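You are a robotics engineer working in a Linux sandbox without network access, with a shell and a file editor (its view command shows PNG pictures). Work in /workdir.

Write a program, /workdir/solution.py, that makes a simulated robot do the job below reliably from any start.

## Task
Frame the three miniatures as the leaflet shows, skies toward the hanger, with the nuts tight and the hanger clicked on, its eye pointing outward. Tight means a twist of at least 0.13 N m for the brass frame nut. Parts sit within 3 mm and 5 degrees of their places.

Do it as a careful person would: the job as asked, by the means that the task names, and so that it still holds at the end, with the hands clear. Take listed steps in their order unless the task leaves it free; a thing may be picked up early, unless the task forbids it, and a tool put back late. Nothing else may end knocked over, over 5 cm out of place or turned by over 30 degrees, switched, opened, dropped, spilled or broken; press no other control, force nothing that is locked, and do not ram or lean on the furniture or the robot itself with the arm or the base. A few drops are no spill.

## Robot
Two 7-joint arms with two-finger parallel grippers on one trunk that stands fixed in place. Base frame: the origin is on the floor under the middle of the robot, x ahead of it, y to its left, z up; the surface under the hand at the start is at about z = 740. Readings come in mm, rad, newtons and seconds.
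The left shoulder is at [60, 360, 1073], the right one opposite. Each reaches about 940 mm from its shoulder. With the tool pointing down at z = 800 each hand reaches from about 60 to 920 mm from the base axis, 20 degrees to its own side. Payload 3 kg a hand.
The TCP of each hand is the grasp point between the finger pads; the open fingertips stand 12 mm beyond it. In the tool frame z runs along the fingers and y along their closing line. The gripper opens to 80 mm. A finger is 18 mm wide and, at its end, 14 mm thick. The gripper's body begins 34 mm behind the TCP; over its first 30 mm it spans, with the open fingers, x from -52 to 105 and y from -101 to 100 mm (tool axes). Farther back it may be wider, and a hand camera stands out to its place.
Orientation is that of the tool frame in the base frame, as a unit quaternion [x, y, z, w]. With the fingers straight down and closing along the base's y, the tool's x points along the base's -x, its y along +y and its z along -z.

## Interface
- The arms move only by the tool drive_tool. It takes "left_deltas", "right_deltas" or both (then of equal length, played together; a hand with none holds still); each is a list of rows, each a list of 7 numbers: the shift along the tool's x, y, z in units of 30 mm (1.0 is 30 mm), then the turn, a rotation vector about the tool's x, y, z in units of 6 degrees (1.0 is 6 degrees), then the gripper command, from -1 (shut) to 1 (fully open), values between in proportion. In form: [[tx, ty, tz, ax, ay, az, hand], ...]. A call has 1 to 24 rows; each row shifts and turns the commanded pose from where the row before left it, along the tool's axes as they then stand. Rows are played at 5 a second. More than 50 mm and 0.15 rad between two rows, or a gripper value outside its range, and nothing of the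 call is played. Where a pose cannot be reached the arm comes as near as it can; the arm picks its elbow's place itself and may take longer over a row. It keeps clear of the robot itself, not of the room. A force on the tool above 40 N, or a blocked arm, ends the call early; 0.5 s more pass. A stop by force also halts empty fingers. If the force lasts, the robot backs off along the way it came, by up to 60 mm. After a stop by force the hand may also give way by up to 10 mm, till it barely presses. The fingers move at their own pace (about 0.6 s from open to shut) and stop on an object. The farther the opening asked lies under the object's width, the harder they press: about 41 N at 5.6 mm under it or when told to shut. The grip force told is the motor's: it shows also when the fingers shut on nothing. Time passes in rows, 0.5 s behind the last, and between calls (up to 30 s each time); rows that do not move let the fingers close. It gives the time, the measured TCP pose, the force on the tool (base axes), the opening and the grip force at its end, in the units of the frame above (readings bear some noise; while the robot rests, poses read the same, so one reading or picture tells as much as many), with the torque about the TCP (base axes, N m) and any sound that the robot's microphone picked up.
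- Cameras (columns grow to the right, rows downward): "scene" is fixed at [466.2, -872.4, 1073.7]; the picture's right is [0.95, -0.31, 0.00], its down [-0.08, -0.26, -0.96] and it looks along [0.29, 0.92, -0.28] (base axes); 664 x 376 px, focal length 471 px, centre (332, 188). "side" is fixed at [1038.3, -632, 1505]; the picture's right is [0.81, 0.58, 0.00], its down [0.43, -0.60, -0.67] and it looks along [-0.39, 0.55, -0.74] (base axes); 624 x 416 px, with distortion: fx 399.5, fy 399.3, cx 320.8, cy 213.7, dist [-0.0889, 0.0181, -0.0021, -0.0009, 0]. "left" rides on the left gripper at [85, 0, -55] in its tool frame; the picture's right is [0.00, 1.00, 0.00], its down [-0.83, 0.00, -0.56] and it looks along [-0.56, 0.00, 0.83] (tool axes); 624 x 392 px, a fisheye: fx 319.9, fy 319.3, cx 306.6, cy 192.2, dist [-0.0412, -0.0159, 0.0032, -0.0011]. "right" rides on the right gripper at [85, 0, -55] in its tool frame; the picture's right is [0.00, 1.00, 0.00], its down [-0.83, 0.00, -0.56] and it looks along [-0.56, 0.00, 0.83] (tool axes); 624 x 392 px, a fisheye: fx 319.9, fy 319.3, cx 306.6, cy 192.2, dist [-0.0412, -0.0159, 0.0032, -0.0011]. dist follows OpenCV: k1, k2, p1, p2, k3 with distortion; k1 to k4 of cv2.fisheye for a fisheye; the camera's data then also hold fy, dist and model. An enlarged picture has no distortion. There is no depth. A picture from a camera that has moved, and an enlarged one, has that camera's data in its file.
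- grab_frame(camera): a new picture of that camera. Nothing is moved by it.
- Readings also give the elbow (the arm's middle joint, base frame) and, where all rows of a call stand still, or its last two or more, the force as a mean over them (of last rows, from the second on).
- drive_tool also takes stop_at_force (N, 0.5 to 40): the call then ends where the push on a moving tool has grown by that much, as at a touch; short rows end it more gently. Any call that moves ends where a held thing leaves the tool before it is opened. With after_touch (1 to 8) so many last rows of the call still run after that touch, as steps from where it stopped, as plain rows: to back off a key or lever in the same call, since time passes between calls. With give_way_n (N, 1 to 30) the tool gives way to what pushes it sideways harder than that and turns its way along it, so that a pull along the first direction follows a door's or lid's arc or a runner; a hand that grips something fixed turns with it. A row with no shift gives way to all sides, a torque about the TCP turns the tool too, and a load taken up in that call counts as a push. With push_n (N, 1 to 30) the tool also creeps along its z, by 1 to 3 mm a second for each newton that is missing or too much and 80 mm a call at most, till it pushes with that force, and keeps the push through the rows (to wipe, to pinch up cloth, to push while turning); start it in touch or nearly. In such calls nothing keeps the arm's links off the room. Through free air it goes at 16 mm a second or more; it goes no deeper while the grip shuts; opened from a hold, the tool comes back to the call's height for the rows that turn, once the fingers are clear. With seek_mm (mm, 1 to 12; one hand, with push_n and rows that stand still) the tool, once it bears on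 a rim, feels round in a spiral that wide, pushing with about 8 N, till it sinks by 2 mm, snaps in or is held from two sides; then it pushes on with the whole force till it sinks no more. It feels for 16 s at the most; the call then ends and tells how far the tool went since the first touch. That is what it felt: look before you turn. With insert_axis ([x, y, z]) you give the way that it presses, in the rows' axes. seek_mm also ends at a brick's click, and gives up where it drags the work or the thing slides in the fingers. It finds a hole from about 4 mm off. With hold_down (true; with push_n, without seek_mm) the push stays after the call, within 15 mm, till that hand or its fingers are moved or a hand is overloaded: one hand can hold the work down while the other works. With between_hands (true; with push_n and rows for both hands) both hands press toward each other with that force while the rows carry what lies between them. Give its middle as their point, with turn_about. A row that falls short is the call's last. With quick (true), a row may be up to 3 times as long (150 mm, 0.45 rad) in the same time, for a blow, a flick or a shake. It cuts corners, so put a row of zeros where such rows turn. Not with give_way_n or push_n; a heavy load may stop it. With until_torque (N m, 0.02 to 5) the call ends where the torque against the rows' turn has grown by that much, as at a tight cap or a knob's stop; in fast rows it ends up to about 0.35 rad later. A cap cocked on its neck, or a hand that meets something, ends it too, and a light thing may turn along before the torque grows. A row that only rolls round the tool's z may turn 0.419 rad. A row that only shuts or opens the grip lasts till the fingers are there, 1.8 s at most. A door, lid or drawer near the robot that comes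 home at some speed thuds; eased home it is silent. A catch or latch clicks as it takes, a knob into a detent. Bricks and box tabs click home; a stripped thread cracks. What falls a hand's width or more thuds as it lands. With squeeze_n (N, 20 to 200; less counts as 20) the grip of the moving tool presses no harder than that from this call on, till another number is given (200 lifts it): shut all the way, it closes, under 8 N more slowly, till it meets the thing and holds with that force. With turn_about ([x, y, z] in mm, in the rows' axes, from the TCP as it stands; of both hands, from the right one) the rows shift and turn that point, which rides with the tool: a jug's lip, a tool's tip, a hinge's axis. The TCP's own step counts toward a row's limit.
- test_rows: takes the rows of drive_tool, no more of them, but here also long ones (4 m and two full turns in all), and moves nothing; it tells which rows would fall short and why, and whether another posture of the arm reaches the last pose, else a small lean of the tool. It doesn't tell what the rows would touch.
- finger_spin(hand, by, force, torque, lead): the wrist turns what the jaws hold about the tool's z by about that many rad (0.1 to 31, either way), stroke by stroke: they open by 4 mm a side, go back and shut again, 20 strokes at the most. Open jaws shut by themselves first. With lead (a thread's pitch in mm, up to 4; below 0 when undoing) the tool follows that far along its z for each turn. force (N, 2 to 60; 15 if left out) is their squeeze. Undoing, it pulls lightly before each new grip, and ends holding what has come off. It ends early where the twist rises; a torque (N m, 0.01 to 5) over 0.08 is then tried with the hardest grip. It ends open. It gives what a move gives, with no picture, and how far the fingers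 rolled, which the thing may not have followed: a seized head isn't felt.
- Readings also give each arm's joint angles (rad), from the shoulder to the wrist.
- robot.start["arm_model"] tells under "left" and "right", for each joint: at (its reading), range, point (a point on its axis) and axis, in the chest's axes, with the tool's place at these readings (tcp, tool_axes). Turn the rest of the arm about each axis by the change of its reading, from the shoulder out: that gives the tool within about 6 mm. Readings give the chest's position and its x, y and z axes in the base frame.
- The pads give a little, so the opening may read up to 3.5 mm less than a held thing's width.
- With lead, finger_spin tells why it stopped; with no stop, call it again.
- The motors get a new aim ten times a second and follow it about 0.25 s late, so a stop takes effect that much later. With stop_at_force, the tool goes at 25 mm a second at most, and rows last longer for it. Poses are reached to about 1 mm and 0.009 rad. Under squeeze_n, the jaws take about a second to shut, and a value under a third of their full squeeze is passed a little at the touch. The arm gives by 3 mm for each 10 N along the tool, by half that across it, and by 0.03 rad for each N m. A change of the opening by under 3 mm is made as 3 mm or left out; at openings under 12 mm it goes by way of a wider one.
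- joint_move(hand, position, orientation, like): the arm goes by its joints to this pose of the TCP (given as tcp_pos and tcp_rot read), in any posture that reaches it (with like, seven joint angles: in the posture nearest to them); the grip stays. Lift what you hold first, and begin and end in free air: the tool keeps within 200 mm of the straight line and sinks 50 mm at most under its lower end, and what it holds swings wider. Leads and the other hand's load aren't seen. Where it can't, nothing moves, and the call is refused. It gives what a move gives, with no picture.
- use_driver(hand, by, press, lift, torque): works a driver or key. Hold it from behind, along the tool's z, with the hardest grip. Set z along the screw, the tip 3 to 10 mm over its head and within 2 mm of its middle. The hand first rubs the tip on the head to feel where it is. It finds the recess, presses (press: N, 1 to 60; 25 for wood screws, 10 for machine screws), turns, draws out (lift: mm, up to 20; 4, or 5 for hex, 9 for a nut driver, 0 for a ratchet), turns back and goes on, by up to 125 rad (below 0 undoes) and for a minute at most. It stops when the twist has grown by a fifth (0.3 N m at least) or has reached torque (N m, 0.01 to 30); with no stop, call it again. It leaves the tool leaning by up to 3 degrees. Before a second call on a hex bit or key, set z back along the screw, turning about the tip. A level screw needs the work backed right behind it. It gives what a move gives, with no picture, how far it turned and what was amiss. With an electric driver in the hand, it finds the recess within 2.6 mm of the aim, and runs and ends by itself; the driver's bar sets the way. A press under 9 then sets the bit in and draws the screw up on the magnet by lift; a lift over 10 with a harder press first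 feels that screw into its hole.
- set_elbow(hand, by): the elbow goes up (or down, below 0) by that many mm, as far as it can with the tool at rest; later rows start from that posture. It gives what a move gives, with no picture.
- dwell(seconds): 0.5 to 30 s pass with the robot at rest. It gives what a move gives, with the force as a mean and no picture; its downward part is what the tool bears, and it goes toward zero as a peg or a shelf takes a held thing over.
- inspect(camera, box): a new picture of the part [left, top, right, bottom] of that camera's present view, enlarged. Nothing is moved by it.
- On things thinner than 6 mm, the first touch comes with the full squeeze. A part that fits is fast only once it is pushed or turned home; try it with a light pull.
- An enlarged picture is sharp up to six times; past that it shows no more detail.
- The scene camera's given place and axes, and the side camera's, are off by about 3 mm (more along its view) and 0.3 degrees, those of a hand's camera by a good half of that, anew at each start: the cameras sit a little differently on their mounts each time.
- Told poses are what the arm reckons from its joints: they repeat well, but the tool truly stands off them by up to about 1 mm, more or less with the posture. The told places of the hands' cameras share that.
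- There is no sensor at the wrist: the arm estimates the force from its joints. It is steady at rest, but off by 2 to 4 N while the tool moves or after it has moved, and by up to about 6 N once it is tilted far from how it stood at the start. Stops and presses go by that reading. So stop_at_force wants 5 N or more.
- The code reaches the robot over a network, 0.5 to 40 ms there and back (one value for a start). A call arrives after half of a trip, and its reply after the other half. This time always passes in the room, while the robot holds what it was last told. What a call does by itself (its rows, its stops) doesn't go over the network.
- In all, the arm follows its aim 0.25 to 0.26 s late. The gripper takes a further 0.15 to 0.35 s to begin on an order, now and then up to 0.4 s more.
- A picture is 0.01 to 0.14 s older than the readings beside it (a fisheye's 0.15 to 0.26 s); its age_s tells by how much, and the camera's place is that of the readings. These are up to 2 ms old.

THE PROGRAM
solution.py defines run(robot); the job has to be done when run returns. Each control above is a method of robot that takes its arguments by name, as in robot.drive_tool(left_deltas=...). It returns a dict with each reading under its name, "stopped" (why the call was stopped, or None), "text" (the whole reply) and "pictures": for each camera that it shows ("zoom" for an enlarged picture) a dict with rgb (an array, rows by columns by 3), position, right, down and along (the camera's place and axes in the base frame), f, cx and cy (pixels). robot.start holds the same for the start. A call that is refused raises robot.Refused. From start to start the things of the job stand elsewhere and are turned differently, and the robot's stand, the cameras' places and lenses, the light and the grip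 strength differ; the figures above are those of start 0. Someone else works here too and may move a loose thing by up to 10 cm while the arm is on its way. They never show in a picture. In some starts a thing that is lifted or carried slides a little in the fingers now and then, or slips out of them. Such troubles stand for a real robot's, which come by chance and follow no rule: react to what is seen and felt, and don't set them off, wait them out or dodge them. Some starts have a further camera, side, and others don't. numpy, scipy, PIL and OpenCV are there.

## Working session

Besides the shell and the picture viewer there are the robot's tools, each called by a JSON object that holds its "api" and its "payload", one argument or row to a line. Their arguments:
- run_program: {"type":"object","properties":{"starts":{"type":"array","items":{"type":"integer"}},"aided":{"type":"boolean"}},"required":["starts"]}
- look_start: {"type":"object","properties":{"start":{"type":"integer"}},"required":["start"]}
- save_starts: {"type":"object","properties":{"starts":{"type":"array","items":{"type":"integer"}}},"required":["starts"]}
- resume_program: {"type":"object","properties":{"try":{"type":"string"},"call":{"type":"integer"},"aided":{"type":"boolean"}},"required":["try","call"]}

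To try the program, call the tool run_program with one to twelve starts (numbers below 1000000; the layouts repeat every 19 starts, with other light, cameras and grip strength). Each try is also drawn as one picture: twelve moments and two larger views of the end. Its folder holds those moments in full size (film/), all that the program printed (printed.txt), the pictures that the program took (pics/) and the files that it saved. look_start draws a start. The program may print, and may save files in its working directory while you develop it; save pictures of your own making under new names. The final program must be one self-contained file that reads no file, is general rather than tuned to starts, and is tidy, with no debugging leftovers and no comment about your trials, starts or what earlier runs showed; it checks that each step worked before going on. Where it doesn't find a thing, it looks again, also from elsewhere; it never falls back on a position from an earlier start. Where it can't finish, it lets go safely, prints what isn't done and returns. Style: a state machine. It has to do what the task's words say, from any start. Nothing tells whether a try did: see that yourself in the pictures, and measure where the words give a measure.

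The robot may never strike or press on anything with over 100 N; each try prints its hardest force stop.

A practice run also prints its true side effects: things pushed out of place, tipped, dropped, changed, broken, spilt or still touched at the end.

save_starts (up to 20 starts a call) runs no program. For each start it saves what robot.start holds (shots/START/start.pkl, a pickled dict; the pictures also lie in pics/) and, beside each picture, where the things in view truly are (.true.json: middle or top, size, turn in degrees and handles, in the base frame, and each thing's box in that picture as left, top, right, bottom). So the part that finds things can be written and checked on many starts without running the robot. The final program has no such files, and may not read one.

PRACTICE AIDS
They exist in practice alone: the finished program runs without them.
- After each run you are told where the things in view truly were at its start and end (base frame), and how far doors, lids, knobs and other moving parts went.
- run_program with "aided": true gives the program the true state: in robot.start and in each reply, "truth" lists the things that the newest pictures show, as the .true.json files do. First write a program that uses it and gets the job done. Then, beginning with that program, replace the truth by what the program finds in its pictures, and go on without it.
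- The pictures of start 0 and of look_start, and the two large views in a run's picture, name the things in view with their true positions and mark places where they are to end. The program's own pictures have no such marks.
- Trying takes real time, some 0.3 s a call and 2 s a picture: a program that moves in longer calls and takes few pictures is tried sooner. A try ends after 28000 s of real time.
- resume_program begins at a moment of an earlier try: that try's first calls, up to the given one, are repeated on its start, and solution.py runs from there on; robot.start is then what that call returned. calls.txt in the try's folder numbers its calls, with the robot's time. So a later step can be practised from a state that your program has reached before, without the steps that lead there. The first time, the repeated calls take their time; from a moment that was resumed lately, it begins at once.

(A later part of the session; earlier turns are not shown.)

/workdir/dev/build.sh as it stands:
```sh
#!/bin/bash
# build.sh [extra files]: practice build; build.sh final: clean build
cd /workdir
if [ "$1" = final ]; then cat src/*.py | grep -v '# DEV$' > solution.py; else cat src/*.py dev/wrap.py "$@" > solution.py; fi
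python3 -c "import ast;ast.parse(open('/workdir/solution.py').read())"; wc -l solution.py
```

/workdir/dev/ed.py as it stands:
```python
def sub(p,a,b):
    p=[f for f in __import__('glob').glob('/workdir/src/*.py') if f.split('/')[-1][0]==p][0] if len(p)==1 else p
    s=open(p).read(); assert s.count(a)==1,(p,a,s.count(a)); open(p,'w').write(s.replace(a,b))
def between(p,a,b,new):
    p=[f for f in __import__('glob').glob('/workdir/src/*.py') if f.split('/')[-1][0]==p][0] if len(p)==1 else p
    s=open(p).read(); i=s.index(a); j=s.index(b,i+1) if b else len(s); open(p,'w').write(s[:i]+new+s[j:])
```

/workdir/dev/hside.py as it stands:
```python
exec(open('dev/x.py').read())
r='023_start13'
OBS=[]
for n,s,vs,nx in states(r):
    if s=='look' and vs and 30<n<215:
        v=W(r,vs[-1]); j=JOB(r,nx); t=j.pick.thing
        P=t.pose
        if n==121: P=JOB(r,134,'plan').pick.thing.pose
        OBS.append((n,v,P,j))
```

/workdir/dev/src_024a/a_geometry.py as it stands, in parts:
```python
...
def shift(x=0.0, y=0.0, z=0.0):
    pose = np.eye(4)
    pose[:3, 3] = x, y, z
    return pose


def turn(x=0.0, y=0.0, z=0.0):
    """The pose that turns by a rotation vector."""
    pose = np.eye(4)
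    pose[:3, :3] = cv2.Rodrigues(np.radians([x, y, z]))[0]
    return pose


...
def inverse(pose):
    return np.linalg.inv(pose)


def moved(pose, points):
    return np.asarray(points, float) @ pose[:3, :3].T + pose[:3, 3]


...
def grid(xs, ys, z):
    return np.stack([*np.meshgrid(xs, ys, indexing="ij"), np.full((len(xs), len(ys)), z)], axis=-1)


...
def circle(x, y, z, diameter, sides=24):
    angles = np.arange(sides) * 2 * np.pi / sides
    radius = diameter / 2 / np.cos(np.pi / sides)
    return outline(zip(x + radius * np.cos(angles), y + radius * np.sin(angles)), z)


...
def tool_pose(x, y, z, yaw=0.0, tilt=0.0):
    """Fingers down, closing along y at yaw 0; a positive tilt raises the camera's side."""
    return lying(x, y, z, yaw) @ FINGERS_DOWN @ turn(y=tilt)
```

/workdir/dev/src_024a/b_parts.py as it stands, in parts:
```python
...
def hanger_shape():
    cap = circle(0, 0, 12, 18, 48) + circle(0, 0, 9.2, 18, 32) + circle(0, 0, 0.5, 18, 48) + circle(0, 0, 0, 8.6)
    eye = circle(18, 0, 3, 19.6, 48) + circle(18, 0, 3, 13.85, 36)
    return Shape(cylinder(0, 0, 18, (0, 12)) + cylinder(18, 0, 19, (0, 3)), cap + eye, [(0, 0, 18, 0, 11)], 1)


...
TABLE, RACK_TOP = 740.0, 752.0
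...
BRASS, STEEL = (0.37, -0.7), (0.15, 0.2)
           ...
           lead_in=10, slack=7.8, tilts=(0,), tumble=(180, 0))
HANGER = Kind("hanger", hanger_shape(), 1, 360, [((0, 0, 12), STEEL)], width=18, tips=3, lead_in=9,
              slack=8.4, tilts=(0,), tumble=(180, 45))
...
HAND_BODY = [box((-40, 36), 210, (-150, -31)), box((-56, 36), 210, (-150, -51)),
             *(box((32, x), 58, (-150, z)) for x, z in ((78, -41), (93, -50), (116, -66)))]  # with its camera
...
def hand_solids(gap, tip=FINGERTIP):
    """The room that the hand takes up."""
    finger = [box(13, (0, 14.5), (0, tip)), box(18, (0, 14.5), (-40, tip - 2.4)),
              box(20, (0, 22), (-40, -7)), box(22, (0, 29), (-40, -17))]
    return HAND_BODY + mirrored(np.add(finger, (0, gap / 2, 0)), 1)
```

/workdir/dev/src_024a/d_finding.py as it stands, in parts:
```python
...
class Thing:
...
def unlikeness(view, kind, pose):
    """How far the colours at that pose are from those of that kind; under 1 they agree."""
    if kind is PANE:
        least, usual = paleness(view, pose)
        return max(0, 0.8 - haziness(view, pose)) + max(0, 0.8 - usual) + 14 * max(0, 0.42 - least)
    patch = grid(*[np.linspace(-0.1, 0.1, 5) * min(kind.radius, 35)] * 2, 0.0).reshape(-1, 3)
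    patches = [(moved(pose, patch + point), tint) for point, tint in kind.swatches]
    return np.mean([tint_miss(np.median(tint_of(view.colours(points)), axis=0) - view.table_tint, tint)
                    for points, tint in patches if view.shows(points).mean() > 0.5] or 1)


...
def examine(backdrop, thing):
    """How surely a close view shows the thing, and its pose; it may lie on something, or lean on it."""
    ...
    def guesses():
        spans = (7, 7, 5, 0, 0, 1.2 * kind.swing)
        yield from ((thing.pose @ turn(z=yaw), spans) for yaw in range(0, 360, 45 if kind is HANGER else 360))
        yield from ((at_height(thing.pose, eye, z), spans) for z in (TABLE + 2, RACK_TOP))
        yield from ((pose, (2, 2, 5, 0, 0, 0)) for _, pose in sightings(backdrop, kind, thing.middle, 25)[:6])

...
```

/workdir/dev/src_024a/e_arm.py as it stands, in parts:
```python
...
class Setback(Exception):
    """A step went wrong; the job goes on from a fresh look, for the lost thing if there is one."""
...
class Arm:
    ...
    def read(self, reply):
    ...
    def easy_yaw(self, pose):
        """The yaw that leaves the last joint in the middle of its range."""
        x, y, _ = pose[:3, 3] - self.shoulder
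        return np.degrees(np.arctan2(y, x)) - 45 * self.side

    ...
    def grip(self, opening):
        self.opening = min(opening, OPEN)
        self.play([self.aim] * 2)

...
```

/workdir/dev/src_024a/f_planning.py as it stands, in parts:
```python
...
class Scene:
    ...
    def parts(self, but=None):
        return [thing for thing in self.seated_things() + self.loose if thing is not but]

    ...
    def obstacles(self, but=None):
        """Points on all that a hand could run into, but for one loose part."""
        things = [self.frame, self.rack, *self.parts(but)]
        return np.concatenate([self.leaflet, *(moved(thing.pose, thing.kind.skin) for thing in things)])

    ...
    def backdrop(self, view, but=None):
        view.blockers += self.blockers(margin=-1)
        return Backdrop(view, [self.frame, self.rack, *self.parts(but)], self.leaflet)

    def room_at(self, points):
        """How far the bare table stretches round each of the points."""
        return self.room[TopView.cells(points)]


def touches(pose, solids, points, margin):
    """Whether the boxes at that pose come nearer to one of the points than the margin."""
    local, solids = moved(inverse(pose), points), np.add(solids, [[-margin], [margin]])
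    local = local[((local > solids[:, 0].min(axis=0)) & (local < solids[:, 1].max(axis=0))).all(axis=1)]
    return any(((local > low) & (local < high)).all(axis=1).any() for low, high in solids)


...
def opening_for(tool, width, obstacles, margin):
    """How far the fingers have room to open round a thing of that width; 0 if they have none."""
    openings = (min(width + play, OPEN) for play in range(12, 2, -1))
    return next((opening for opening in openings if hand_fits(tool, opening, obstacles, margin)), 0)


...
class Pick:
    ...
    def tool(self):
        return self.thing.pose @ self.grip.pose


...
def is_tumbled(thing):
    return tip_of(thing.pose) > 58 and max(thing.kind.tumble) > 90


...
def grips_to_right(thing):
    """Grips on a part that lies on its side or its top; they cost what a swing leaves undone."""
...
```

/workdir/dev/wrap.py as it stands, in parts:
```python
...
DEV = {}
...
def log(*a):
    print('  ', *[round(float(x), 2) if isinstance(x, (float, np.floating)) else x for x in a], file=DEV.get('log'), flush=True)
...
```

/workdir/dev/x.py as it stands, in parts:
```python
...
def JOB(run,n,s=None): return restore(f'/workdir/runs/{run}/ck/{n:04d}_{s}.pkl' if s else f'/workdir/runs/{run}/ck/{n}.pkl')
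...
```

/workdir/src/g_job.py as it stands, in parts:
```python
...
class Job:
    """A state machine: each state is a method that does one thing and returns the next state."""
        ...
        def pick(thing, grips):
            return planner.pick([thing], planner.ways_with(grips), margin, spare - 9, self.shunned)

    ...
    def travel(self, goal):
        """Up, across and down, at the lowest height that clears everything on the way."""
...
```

View /workdir/dev/v.png

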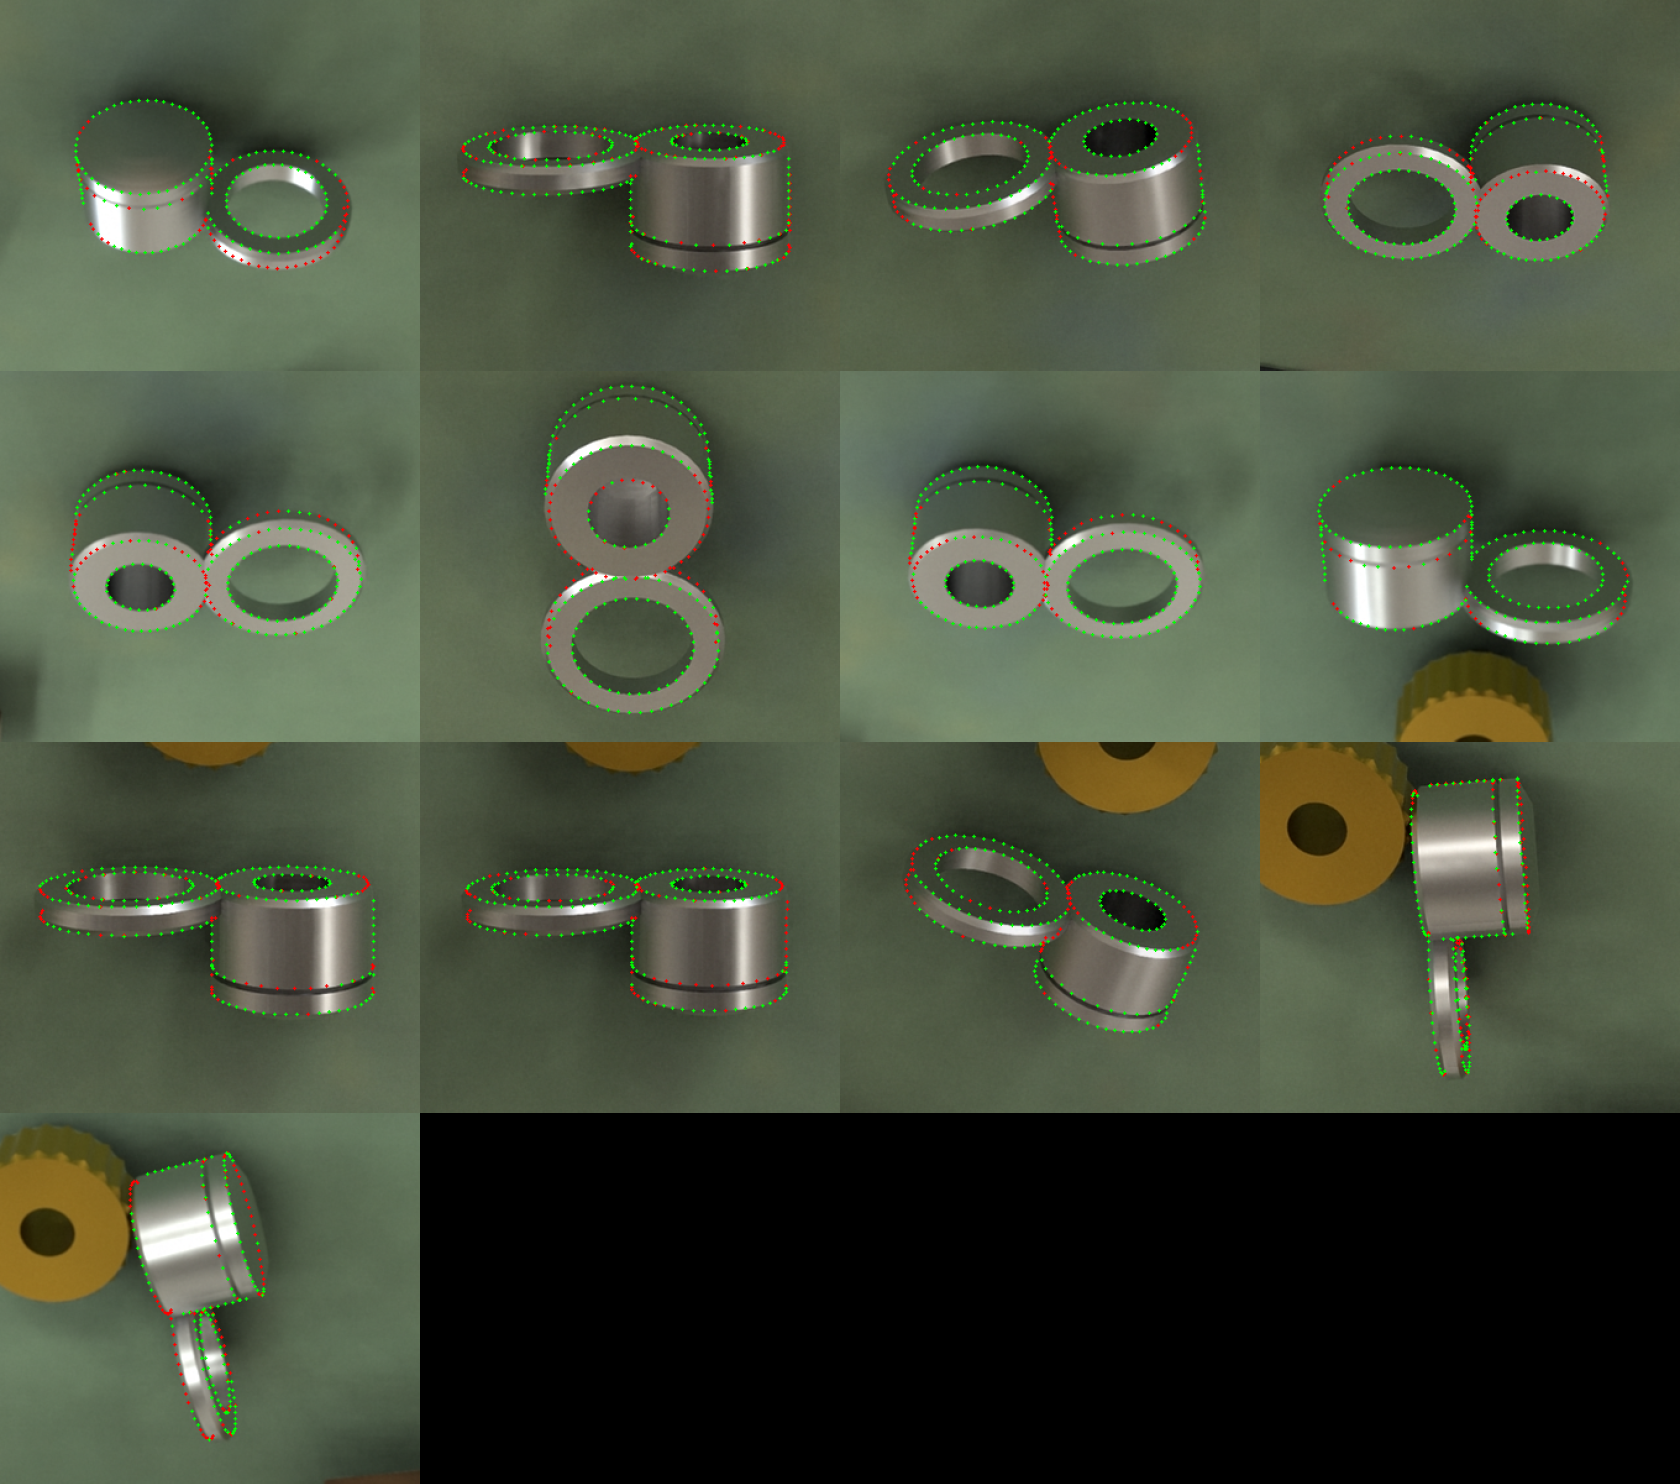

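```bash
cd /workdir && cat > /tmp/e2.py <<'EOF'
exec(open('dev/ed.py').read())
sub('d','''    patch = grid(*[np.linspace(-0.1, 0.1, 5)''','''    if kind is HANGER:  # it mirrors the table, except where it faces up
        pose = shift(*moved(pose, (0, 0, 6))) @ shift(z=-6)
    patch = grid(*[np.linspace(-0.1, 0.1, 5)''')
sub('d','45 if kind is HANGER else 360','20 if kind is HANGER else 360')
sub('b','circle(18, 0, 3, 13.85, 36)\n','circle(18, 0, 3, 13.85, 36) + circle(18, 0, 0, 13.85, 36)\n')
EOF
python3 /tmp/e2.py; cat > /tmp/h3.py <<'EOF'
exec(open('dev/hside.py').read())
k=int(sys.argv[1])
for n,v,P,j in OBS[k::2]:
    j0=JOB(r,n,'look'); t=j0.pick.thing; t0=time.time()
    m,p=examine(j0.scene.backdrop(v,but=t),t)
    print('   ',n,round(m,2),p[:3,3],p[2,:3],round(unlikeness(v,HANGER,p),2),round(time.time()-t0))
EOF
(OMP_NUM_THREADS=1 python3 -W ignore /tmp/h3.py 0 > /tmp/o0 2>&1 & OMP_NUM_THREADS=1 python3 -W ignore /tmp/h3.py 1 >/tmp/o1 2>&1; wait); grep -v ^examine /tmp/o0 /tmp/o1; sed -n '108,122p' runs/023_start13/log_calls.txt | cut -c1-200;  grep -v "settle\|frame" runs/023_start13/log.txt | cut -c1-170 | sed -n '90,125p'
```

```text
/tmp/o0:    38 0.83 [697.71 -46.08 749.06] [ 0.08 -1.   -0.  ] 0.35 28
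/tmp/o0:    65 0.75 [698.4  -45.19 749.54] [ 0.08 -1.   -0.01] 0.34 26
/tmp/o0:    83 0.75 [685.33 -28.19 753.49] [ 0.    0.01 -1.  ] 0.14 31
/tmp/o0:    104 0.8 [685.09  -4.68 753.55] [ 0.    0.01 -1.  ] 0.12 28
/tmp/o0:    129 0.77 [475.16 -94.67 749.05] [ 0.07 -1.   -0.01] 0.32 25
/tmp/o0:    157 0.74 [474.91 -94.51 749.54] [ 0.07 -1.   -0.01] 0.27 26
/tmp/o0:    190 0.66 [ 496.3  -107.42  749.57] [ 0.07 -1.   -0.  ] 0.32 31
/tmp/o0:    210 0.76 [ 496.05 -107.22  749.1 ] [ 0.06 -1.   -0.02] 0.29 27
/tmp/o1:    52 0.77 [698.55 -44.92 748.64] [ 0.06 -1.   -0.02] 0.32 24
/tmp/o1:    77 0.76 [686.14 -27.75 754.  ] [ 0.   -0.01 -1.  ] 0.08 30
/tmp/o1:    93 0.77 [686.34 -28.81 754.4 ] [ 0.01  0.   -1.  ] 0.08 31
/tmp/o1:    121 0.36 [473.74 -91.83 750.32] [-0.02 -0.88 -0.47] 0.5 22
/tmp/o1:    134 0.69 [475.18 -94.32 748.86] [ 0.06 -1.   -0.02] 0.29 24
/tmp/o1:    170 0.85 [ 495.7  -107.87  749.22] [ 0.08 -1.   -0.  ] 0.32 30
/tmp/o1:    208 0.73 [ 496.37 -108.47  749.28] [ 0.09 -1.    0.  ] 0.3 31
/tmp/o1:    212 0.78 [ 495.17 -108.16  749.3 ] [ 0.09 -1.    0.  ] 0.29 29
172 drive_tool left [502.9, -101.8, 828.6] [0.7, 2.5, -0.5] [-0.17, 0.2, 0.09] 80.0 q [29, 36, 18] 
174 drive_tool left [502.9, -101.8, 859.2] [2.6, 2.0, -2.1] [-0.12, 0.25, -0.02] 80.0 q [28, 33, 19] 
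175 drive_tool left [419.8, 529.7, 999.9] [0.9, 2.3, -2.3] [-0.06, -0.01, 0.15] 80.0 q [-16, -21, -10] 
176 drive_tool right [505.0, -128.7, 931.2] [-1.8, 0.4, -0.4] [-0.13, -0.09, 0.26] 80.0 q [44, 4, -17] 
181 drive_tool right [455.7, -68.3, 930.9] [0.0, -1.8, 0.6] [0.22, 0.08, 0.05] 80.0 q [51, 3, -14] 
186 drive_tool right [458.1, -98.1, 930.9] [-0.4, -0.2, 0.0] [-0.1, 0.16, 0.21] 80.0 q [47, 1, -13] 
191 drive_tool right [505.7, -99.3, 827.8] [0.6, -0.9, -0.2] [0.09, 0.1, 0.23] 80.0 q [36, 20, -5] 
193 drive_tool right [505.4, -99.6, 858.5] [0.3, 0.1, 1.0] [-0.13, 0.04, 0.23] 80.0 q [36, 16, -5] 
194 drive_tool right [505.7, -129.4, 930.3] [-0.4, 0.6, -2.2] [-0.05, 0.08, 0.19] 80.0 q [34, 4, -7] 
199 drive_tool right [456.4, -68.2, 930.3] [-0.5, -1.4, -1.2] [0.19, -0.11, 0.2] 80.0 q [41, 3, -5] 
204 drive_tool right [458.2, -98.3, 930.5] [-1.5, -1.2, -1.0] [0.22, -0.01, 0.22] 80.0 q [38, 1, -4] 
209 drive_tool right [506.3, -99.8, 827.9] [-2.3, 0.2, 2.3] [-0.06, -0.24, 0.28] 80.0 q [42, 20, -11] 
211 drive_tool right [507.6, -98.8, 806.6] [0.2, -1.5, 0.9] [0.09, -0.1, 0.28] 80.0 q [47, 30, -9] 
213 drive_tool right [422.0, -528.1, 1002.0] [-0.7, -0.5, -1.4] [0.08, 0.03, 0.11] 80.0 q [15, -27, -40] 
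214 drive_tool right [420.2, -529.8, 1000.3] [-1.8, -0.2, -0.5] [-0.04, -0.03, 0.19] 80.0 q [15, -26, -41] 
115 set_down [19] t=711 real=965
   set_down [483.6  -90.09 755.28] 48.0 0.42
121 plan [19] t=722 real=972
   pick left hanger [482.35 -83.07 774.33] -78.82 0.0 532.23 -2.5 [-21.65  12.5 ]
121 look [19] t=722 real=1026
   examine hanger 0.39 [  8.07 -11.61   5.34] [480.21 -79.01 761.84] 89.89
   SETBACK the hanger is not where it was seen
123 recover [19] t=755 real=1053
124 seek [19] t=772 real=1058
   examine hanger 0.76 [ 0.61 18.91  0.6 ] [474.34 -95.68 747.16] 90.08
   examine hanger 0.71 [ 6.77 -2.22 -0.1 ] [468.16 -84.52 758.33] 90.68
   examine hanger 0.71 [-7.97  2.1  -0.  ] [474.39 -95.69 747.21] 90.21
129 plan [19] t=776 real=1130
   pick right hanger [481.72 -86.6  756.69] 101.51 32.0 482.24 0.8 None
129 look [19] t=776 real=1130
   unwind [ -9.63 -21.2  -15.93 151.72  -7.68  48.99 -19.48]
   examine hanger 0.76 [ 1.46 -1.67  0.77] [475.11 -94.73 749.17] 91.08
134 plan [19] t=844 real=1154
   pick right hanger [482.83 -85.59 756.67] 101.47 32.0 483.77 0.8 None
134 look [19] t=844 real=1155
   examine hanger 0.7 [0.06 0.6  0.4 ] [475.13 -94.32 748.57] 91.06
136 plan [19] t=860 real=1174
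   SETBACK the work makes no headway
136 recover [19] t=860 real=1174
138 survey [19] t=877 real=1179
   survey 0.92 ('fram', 625, 200, 743, 0, 0.92) ('hang', 475, -94, 749, 118, 9.0)
157 plan [19] t=907 real=1205
   pick right hanger [483.11 -86.58 769.96] 118.2 0.0 426.9 -2.5 [ 21.65 -12.5 ]
157 look [19] t=907 real=1215
   examine hanger 0.76 [-0.26 -1.24 -0.35] [475.01 -94.68 749.82] 90.9
159 shove [19] t=927 real=1237
165 seek [19] t=955 real=1246
   examine hanger 0.73 [ 0.5   0.17 -0.56] [ 496.83 -107.95  748.6 ] 90.27
   examine hanger 0.74 [ 0.15  0.27 -0.66] [ 496.51 -108.07  749.12] 90.83
   examine hanger 0.73 [-0.14  0.01 -0.59] [ 496.56 -107.95  749.  ] 90.51
170 plan [19] t=960 real=1312
```

```bash
cd /workdir && cat > /tmp/e3.py <<'EOF'
exec(open('dev/ed.py').read())
sub('d','pose = shift(*moved(pose, (0, 0, 6))) @ shift(z=-6)','pose = shift(z=6) @ pose')
sub('b','[((0, 0, 12), STEEL)]','[((0, 0, 6), STEEL)]')
EOF
python3 /tmp/e3.py
(OMP_NUM_THREADS=1 python3 -W ignore /tmp/h3.py 1 >/tmp/o1 2>&1 &
cat > /tmp/h4.py <<'EOF'
exec(open('dev/hside.py').read())
for n in (56,109):
    j=JOB(r,n,'grasp'); p=j.pick; tool=p.tool; ob=j.scene.obstacles(but=p.thing)
    low=tool[2, 3] + (HAND_BODY * tool[2, :3]).min(axis=1).sum(axis=1).min()
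    print(n,tool[:3,3],tool[2,:3],'lowest',low,opening_for(tool,36.8,ob,.7),[touches(tool,hand_solids(g),ob,.7) for g in (40,48)], p.grip.cost, inverse(tool)@p.thing.pose)
    print(sorted((round(g.cost),round(float(np.degrees(np.arcsin((p.thing.pose@g.pose)[2,0]))))) for g in grips_to_right(p.thing)))
j=JOB(r,121,'plan'); print([(t.pose[:3,3],t.pose[2,:3]) for t in j.scene.loose if t.kind is HANGER])
EOF
OMP_NUM_THREADS=1 python3 -W ignore /tmp/h4.py; wait); grep -v ^examine /tmp/o1; grep -E '^(5[5-9]|6[01]|109|11[0-9]|12[01]) ' runs/023_start13/log_calls.txt | cut -c1-220
```

```text
56 [704.8  -34.1  755.11] [ 0.55  0.08 -0.83] lowest 750.3187759069547 0 [True, True] 24.976714045178834 [[ 0.03 -0.53 -0.85  2.34]
 [-1.   -0.05  0.    9.39]
 [-0.05  0.85 -0.53 10.26]
 [ 0.    0.    0.    1.  ]]
[(10, -33), (10, 48), (26, 32), (27, -16), (42, 16), (43, 0), (58, 0), (59, 16), (74, -16), (75, 32), (91, -33), (91, 48)]
109 [694.1   -1.75 756.85] [-0.3   0.   -0.95] lowest 772.7334650240749 0 [True, True] 115.33122076006917 [[ 0.   -0.96  0.29 -0.01]
 [ 1.   -0.   -0.   -9.4 ]
 [ 0.    0.29  0.96  3.24]
 [ 0.    0.    0.    1.  ]]
[(98, -33), (98, 48), (100, -33), (100, 48), (114, 32), (115, -16), (116, 32), (117, -16), (130, 16), (131, 0), (132, 16), (133, 0)]
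[(array([474.2 , -90.21, 753.65]), array([-0.  , -0.9 , -0.43]))]
    52 0.77 [698.55 -44.92 748.64] [ 0.06 -1.   -0.02] 0.3 30
    77 0.76 [686.14 -27.75 754.  ] [ 0.   -0.01 -1.  ] 0.08 32
    93 0.77 [686.34 -28.81 754.4 ] [ 0.01  0.   -1.  ] 0.08 35
    121 0.87 [474.4  -95.74 748.58] [ 0.09 -1.    0.  ] 0.32 30
    134 0.69 [475.18 -94.32 748.86] [ 0.06 -1.   -0.02] 0.26 26
    170 0.85 [ 495.7  -107.87  749.22] [ 0.08 -1.   -0.  ] 0.28 31
    208 0.73 [ 496.37 -108.47  749.28] [ 0.09 -1.    0.  ] 0.32 35
    212 0.78 [ 495.17 -108.16  749.3 ] [ 0.09 -1.    0.  ] 0.34 30
55 drive_tool right [703.9, -35.9, 809.9] [-2.1, -1.6, 0.7] [0.1, -0.29, 0.3] 80.0 q [37, 55, -5] 
57 drive_tool right [703.9, -35.9, 810.0] [-2.1, -1.4, 0.7] [0.08, -0.29, 0.3] 39.9 q [37, 55, -5] 
58 drive_tool right [704.6, -34.3, 780.4] [-1.6, -2.6, 2.7] [0.29, -0.18, 0.32] 39.9 q [37, 62, -5] 
59 drive_tool right [704.8, -34.2, 757.9] [-3.5, -3.7, 6.5] [0.16, -0.17, 0.32] 39.5 q [37, 65, -5] 
60 drive_tool right [705.1, -34.0, 757.8] [-3.0, -3.1, 2.2] [0.18, -0.22, 0.39] 39.9 q [37, 64, -5] stopped in row 2 (right hand): the force on the tool changed by as much as was asked; the commanded pose now lies on the
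61 drive_tool right [705.3, -34.3, 787.4] [0.4, -2.1, 0.6] [0.06, -0.15, 0.0] 39.9 q [37, 61, -5] 
110 drive_tool left [695.0, -1.8, 813.2] [2.4, 1.4, 0.7] [-0.05, 0.22, -0.1] 39.9 q [34, 47, -6] 
111 drive_tool left [694.2, -1.8, 782.7] [1.5, 1.6, -0.5] [-0.09, 0.25, 0.09] 39.9 q [32, 51, -4] 
112 drive_tool left [694.0, -1.8, 757.6] [-0.2, 2.3, -0.4] [-0.12, -0.06, 0.1] 39.9 q [31, 54, -3] 
113 drive_tool left [694.0, -1.7, 756.4] [-0.1, 2.0, -0.8] [-0.09, -0.03, 0.04] 39.9 q [31, 54, -3] 
114 drive_tool left [694.0, -1.7, 756.4] [0.0, 2.0, -0.8] [-0.09, -0.02, 0.04] 36.5 q [31, 54, -3] 
115 drive_tool left [694.1, -1.7, 787.0] [0.6, 1.9, -2.7] [-0.06, 0.12, -0.1] 36.5 q [31, 50, -3] 
116 drive_tool left [483.6, -90.2, 783.6] [-1.0, 1.8, -1.3] [0.32, -0.11, 0.17] 36.5 q [66, 69, -22] 
117 drive_tool left [483.8, -90.2, 759.9] [-2.7, 2.2, -0.8] [0.11, -0.13, 0.07] 36.5 q [65, 72, -21] 
118 drive_tool left [483.8, -90.1, 758.7] [-3.0, 2.0, -0.4] [0.23, -0.11, 0.04] 36.5 q [65, 72, -21] 
119 drive_tool left [483.8, -90.3, 755.7] [-2.7, 1.6, 0.1] [0.23, -0.16, 0.05] 36.5 q [65, 72, -21] stopped in row 6 (left hand): the force on the tool changed by as much as was asked; the commanded pose now lies on the 
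120 drive_tool left [483.8, -90.3, 755.7] [-2.9, 1.5, -0.9] [0.22, -0.17, 0.05] 42.4 q [65, 72, -21] 
121 drive_tool left [483.3, -90.0, 785.4] [-0.7, 0.5, -0.8] [0.4, -0.06, -0.01] 42.4 q [65, 68, -21] 
```

```bash
cd /workdir && cat > /tmp/h4.py <<'EOF'
exec(open('dev/hside.py').read())
for n in (56,109):
    j=JOB(r,n,'grasp'); p=j.pick; tool=p.tool
    for t in [j.scene.frame,j.scene.rack,*j.scene.parts(p.thing)]:
        pts=moved(t.pose,t.kind.skin)
        hit=[i for i,s in enumerate(hand_solids(40)) if touches(tool,[s],pts,.7)]
        if hit: print(n,t.kind.name,t.pose[:3,3],hit)
    print(touches(tool,hand_solids(40),j.scene.leaflet,.7))
EOF
OMP_NUM_THREADS=1 python3 -W ignore /tmp/h4.py
```

```text
56 bar [774.59  37.92 739.36] [0]
False
109 frame [625.85 200.74 744.3 ] [4]
False
```

```bash
cd /workdir && cat > dev/e16.py <<'EOF'
# hanger only; it is let fall (up to 3 times) until it has tumbled
_st = {'drops': 0, 'tumbled': False}
def hook(job, state):
    if time.time() - DEV['t0'] > 1500: raise RuntimeError('time cap')
    if state.__name__ == 'plan' and len(job.steps) > 1:
        job.steps = job.steps[-1:]
    if state.__name__ == 'look' and job.pick.thing.kind is HANGER and is_tumbled(job.pick.thing): _st['tumbled'] = True
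_carry = Job.carry
def carry(job):
    arm = job.arm
    if _st['drops'] < 3 and not _st['tumbled']:
        _st['drops'] += 1
        pts = grid(np.arange(420, 640, 10), np.arange(-450, 100, 10) if arm.side < 0 else np.arange(-150, 300, 10), TABLE).reshape(-1, 3)
        ob = job.scene.obstacles()[::5]
        d = np.minimum(np.linalg.norm(pts[:, None, :2] - ob[None, :, :2], axis=2).min(axis=1), job.scene.room_at(pts))
        x, y, _ = pts[d.argmax()]
        job.travel(tool_pose(x, y, TABLE + 70 + 20 * _st['drops'], arm.easy_yaw(shift(x, y))) @ turn(x=35))
        log('INJECT drop', x, y, d.max())
        lost = Thing(HANGER, arm.pose @ arm.load.pose)
        arm.load = None; arm.grip(40)
        raise Setback('the hanger was let fall', lost)
    return _carry(job)
Job.carry = carry
EOF
dev/build.sh dev/e16.py
```

```text
2173 solution.py
```

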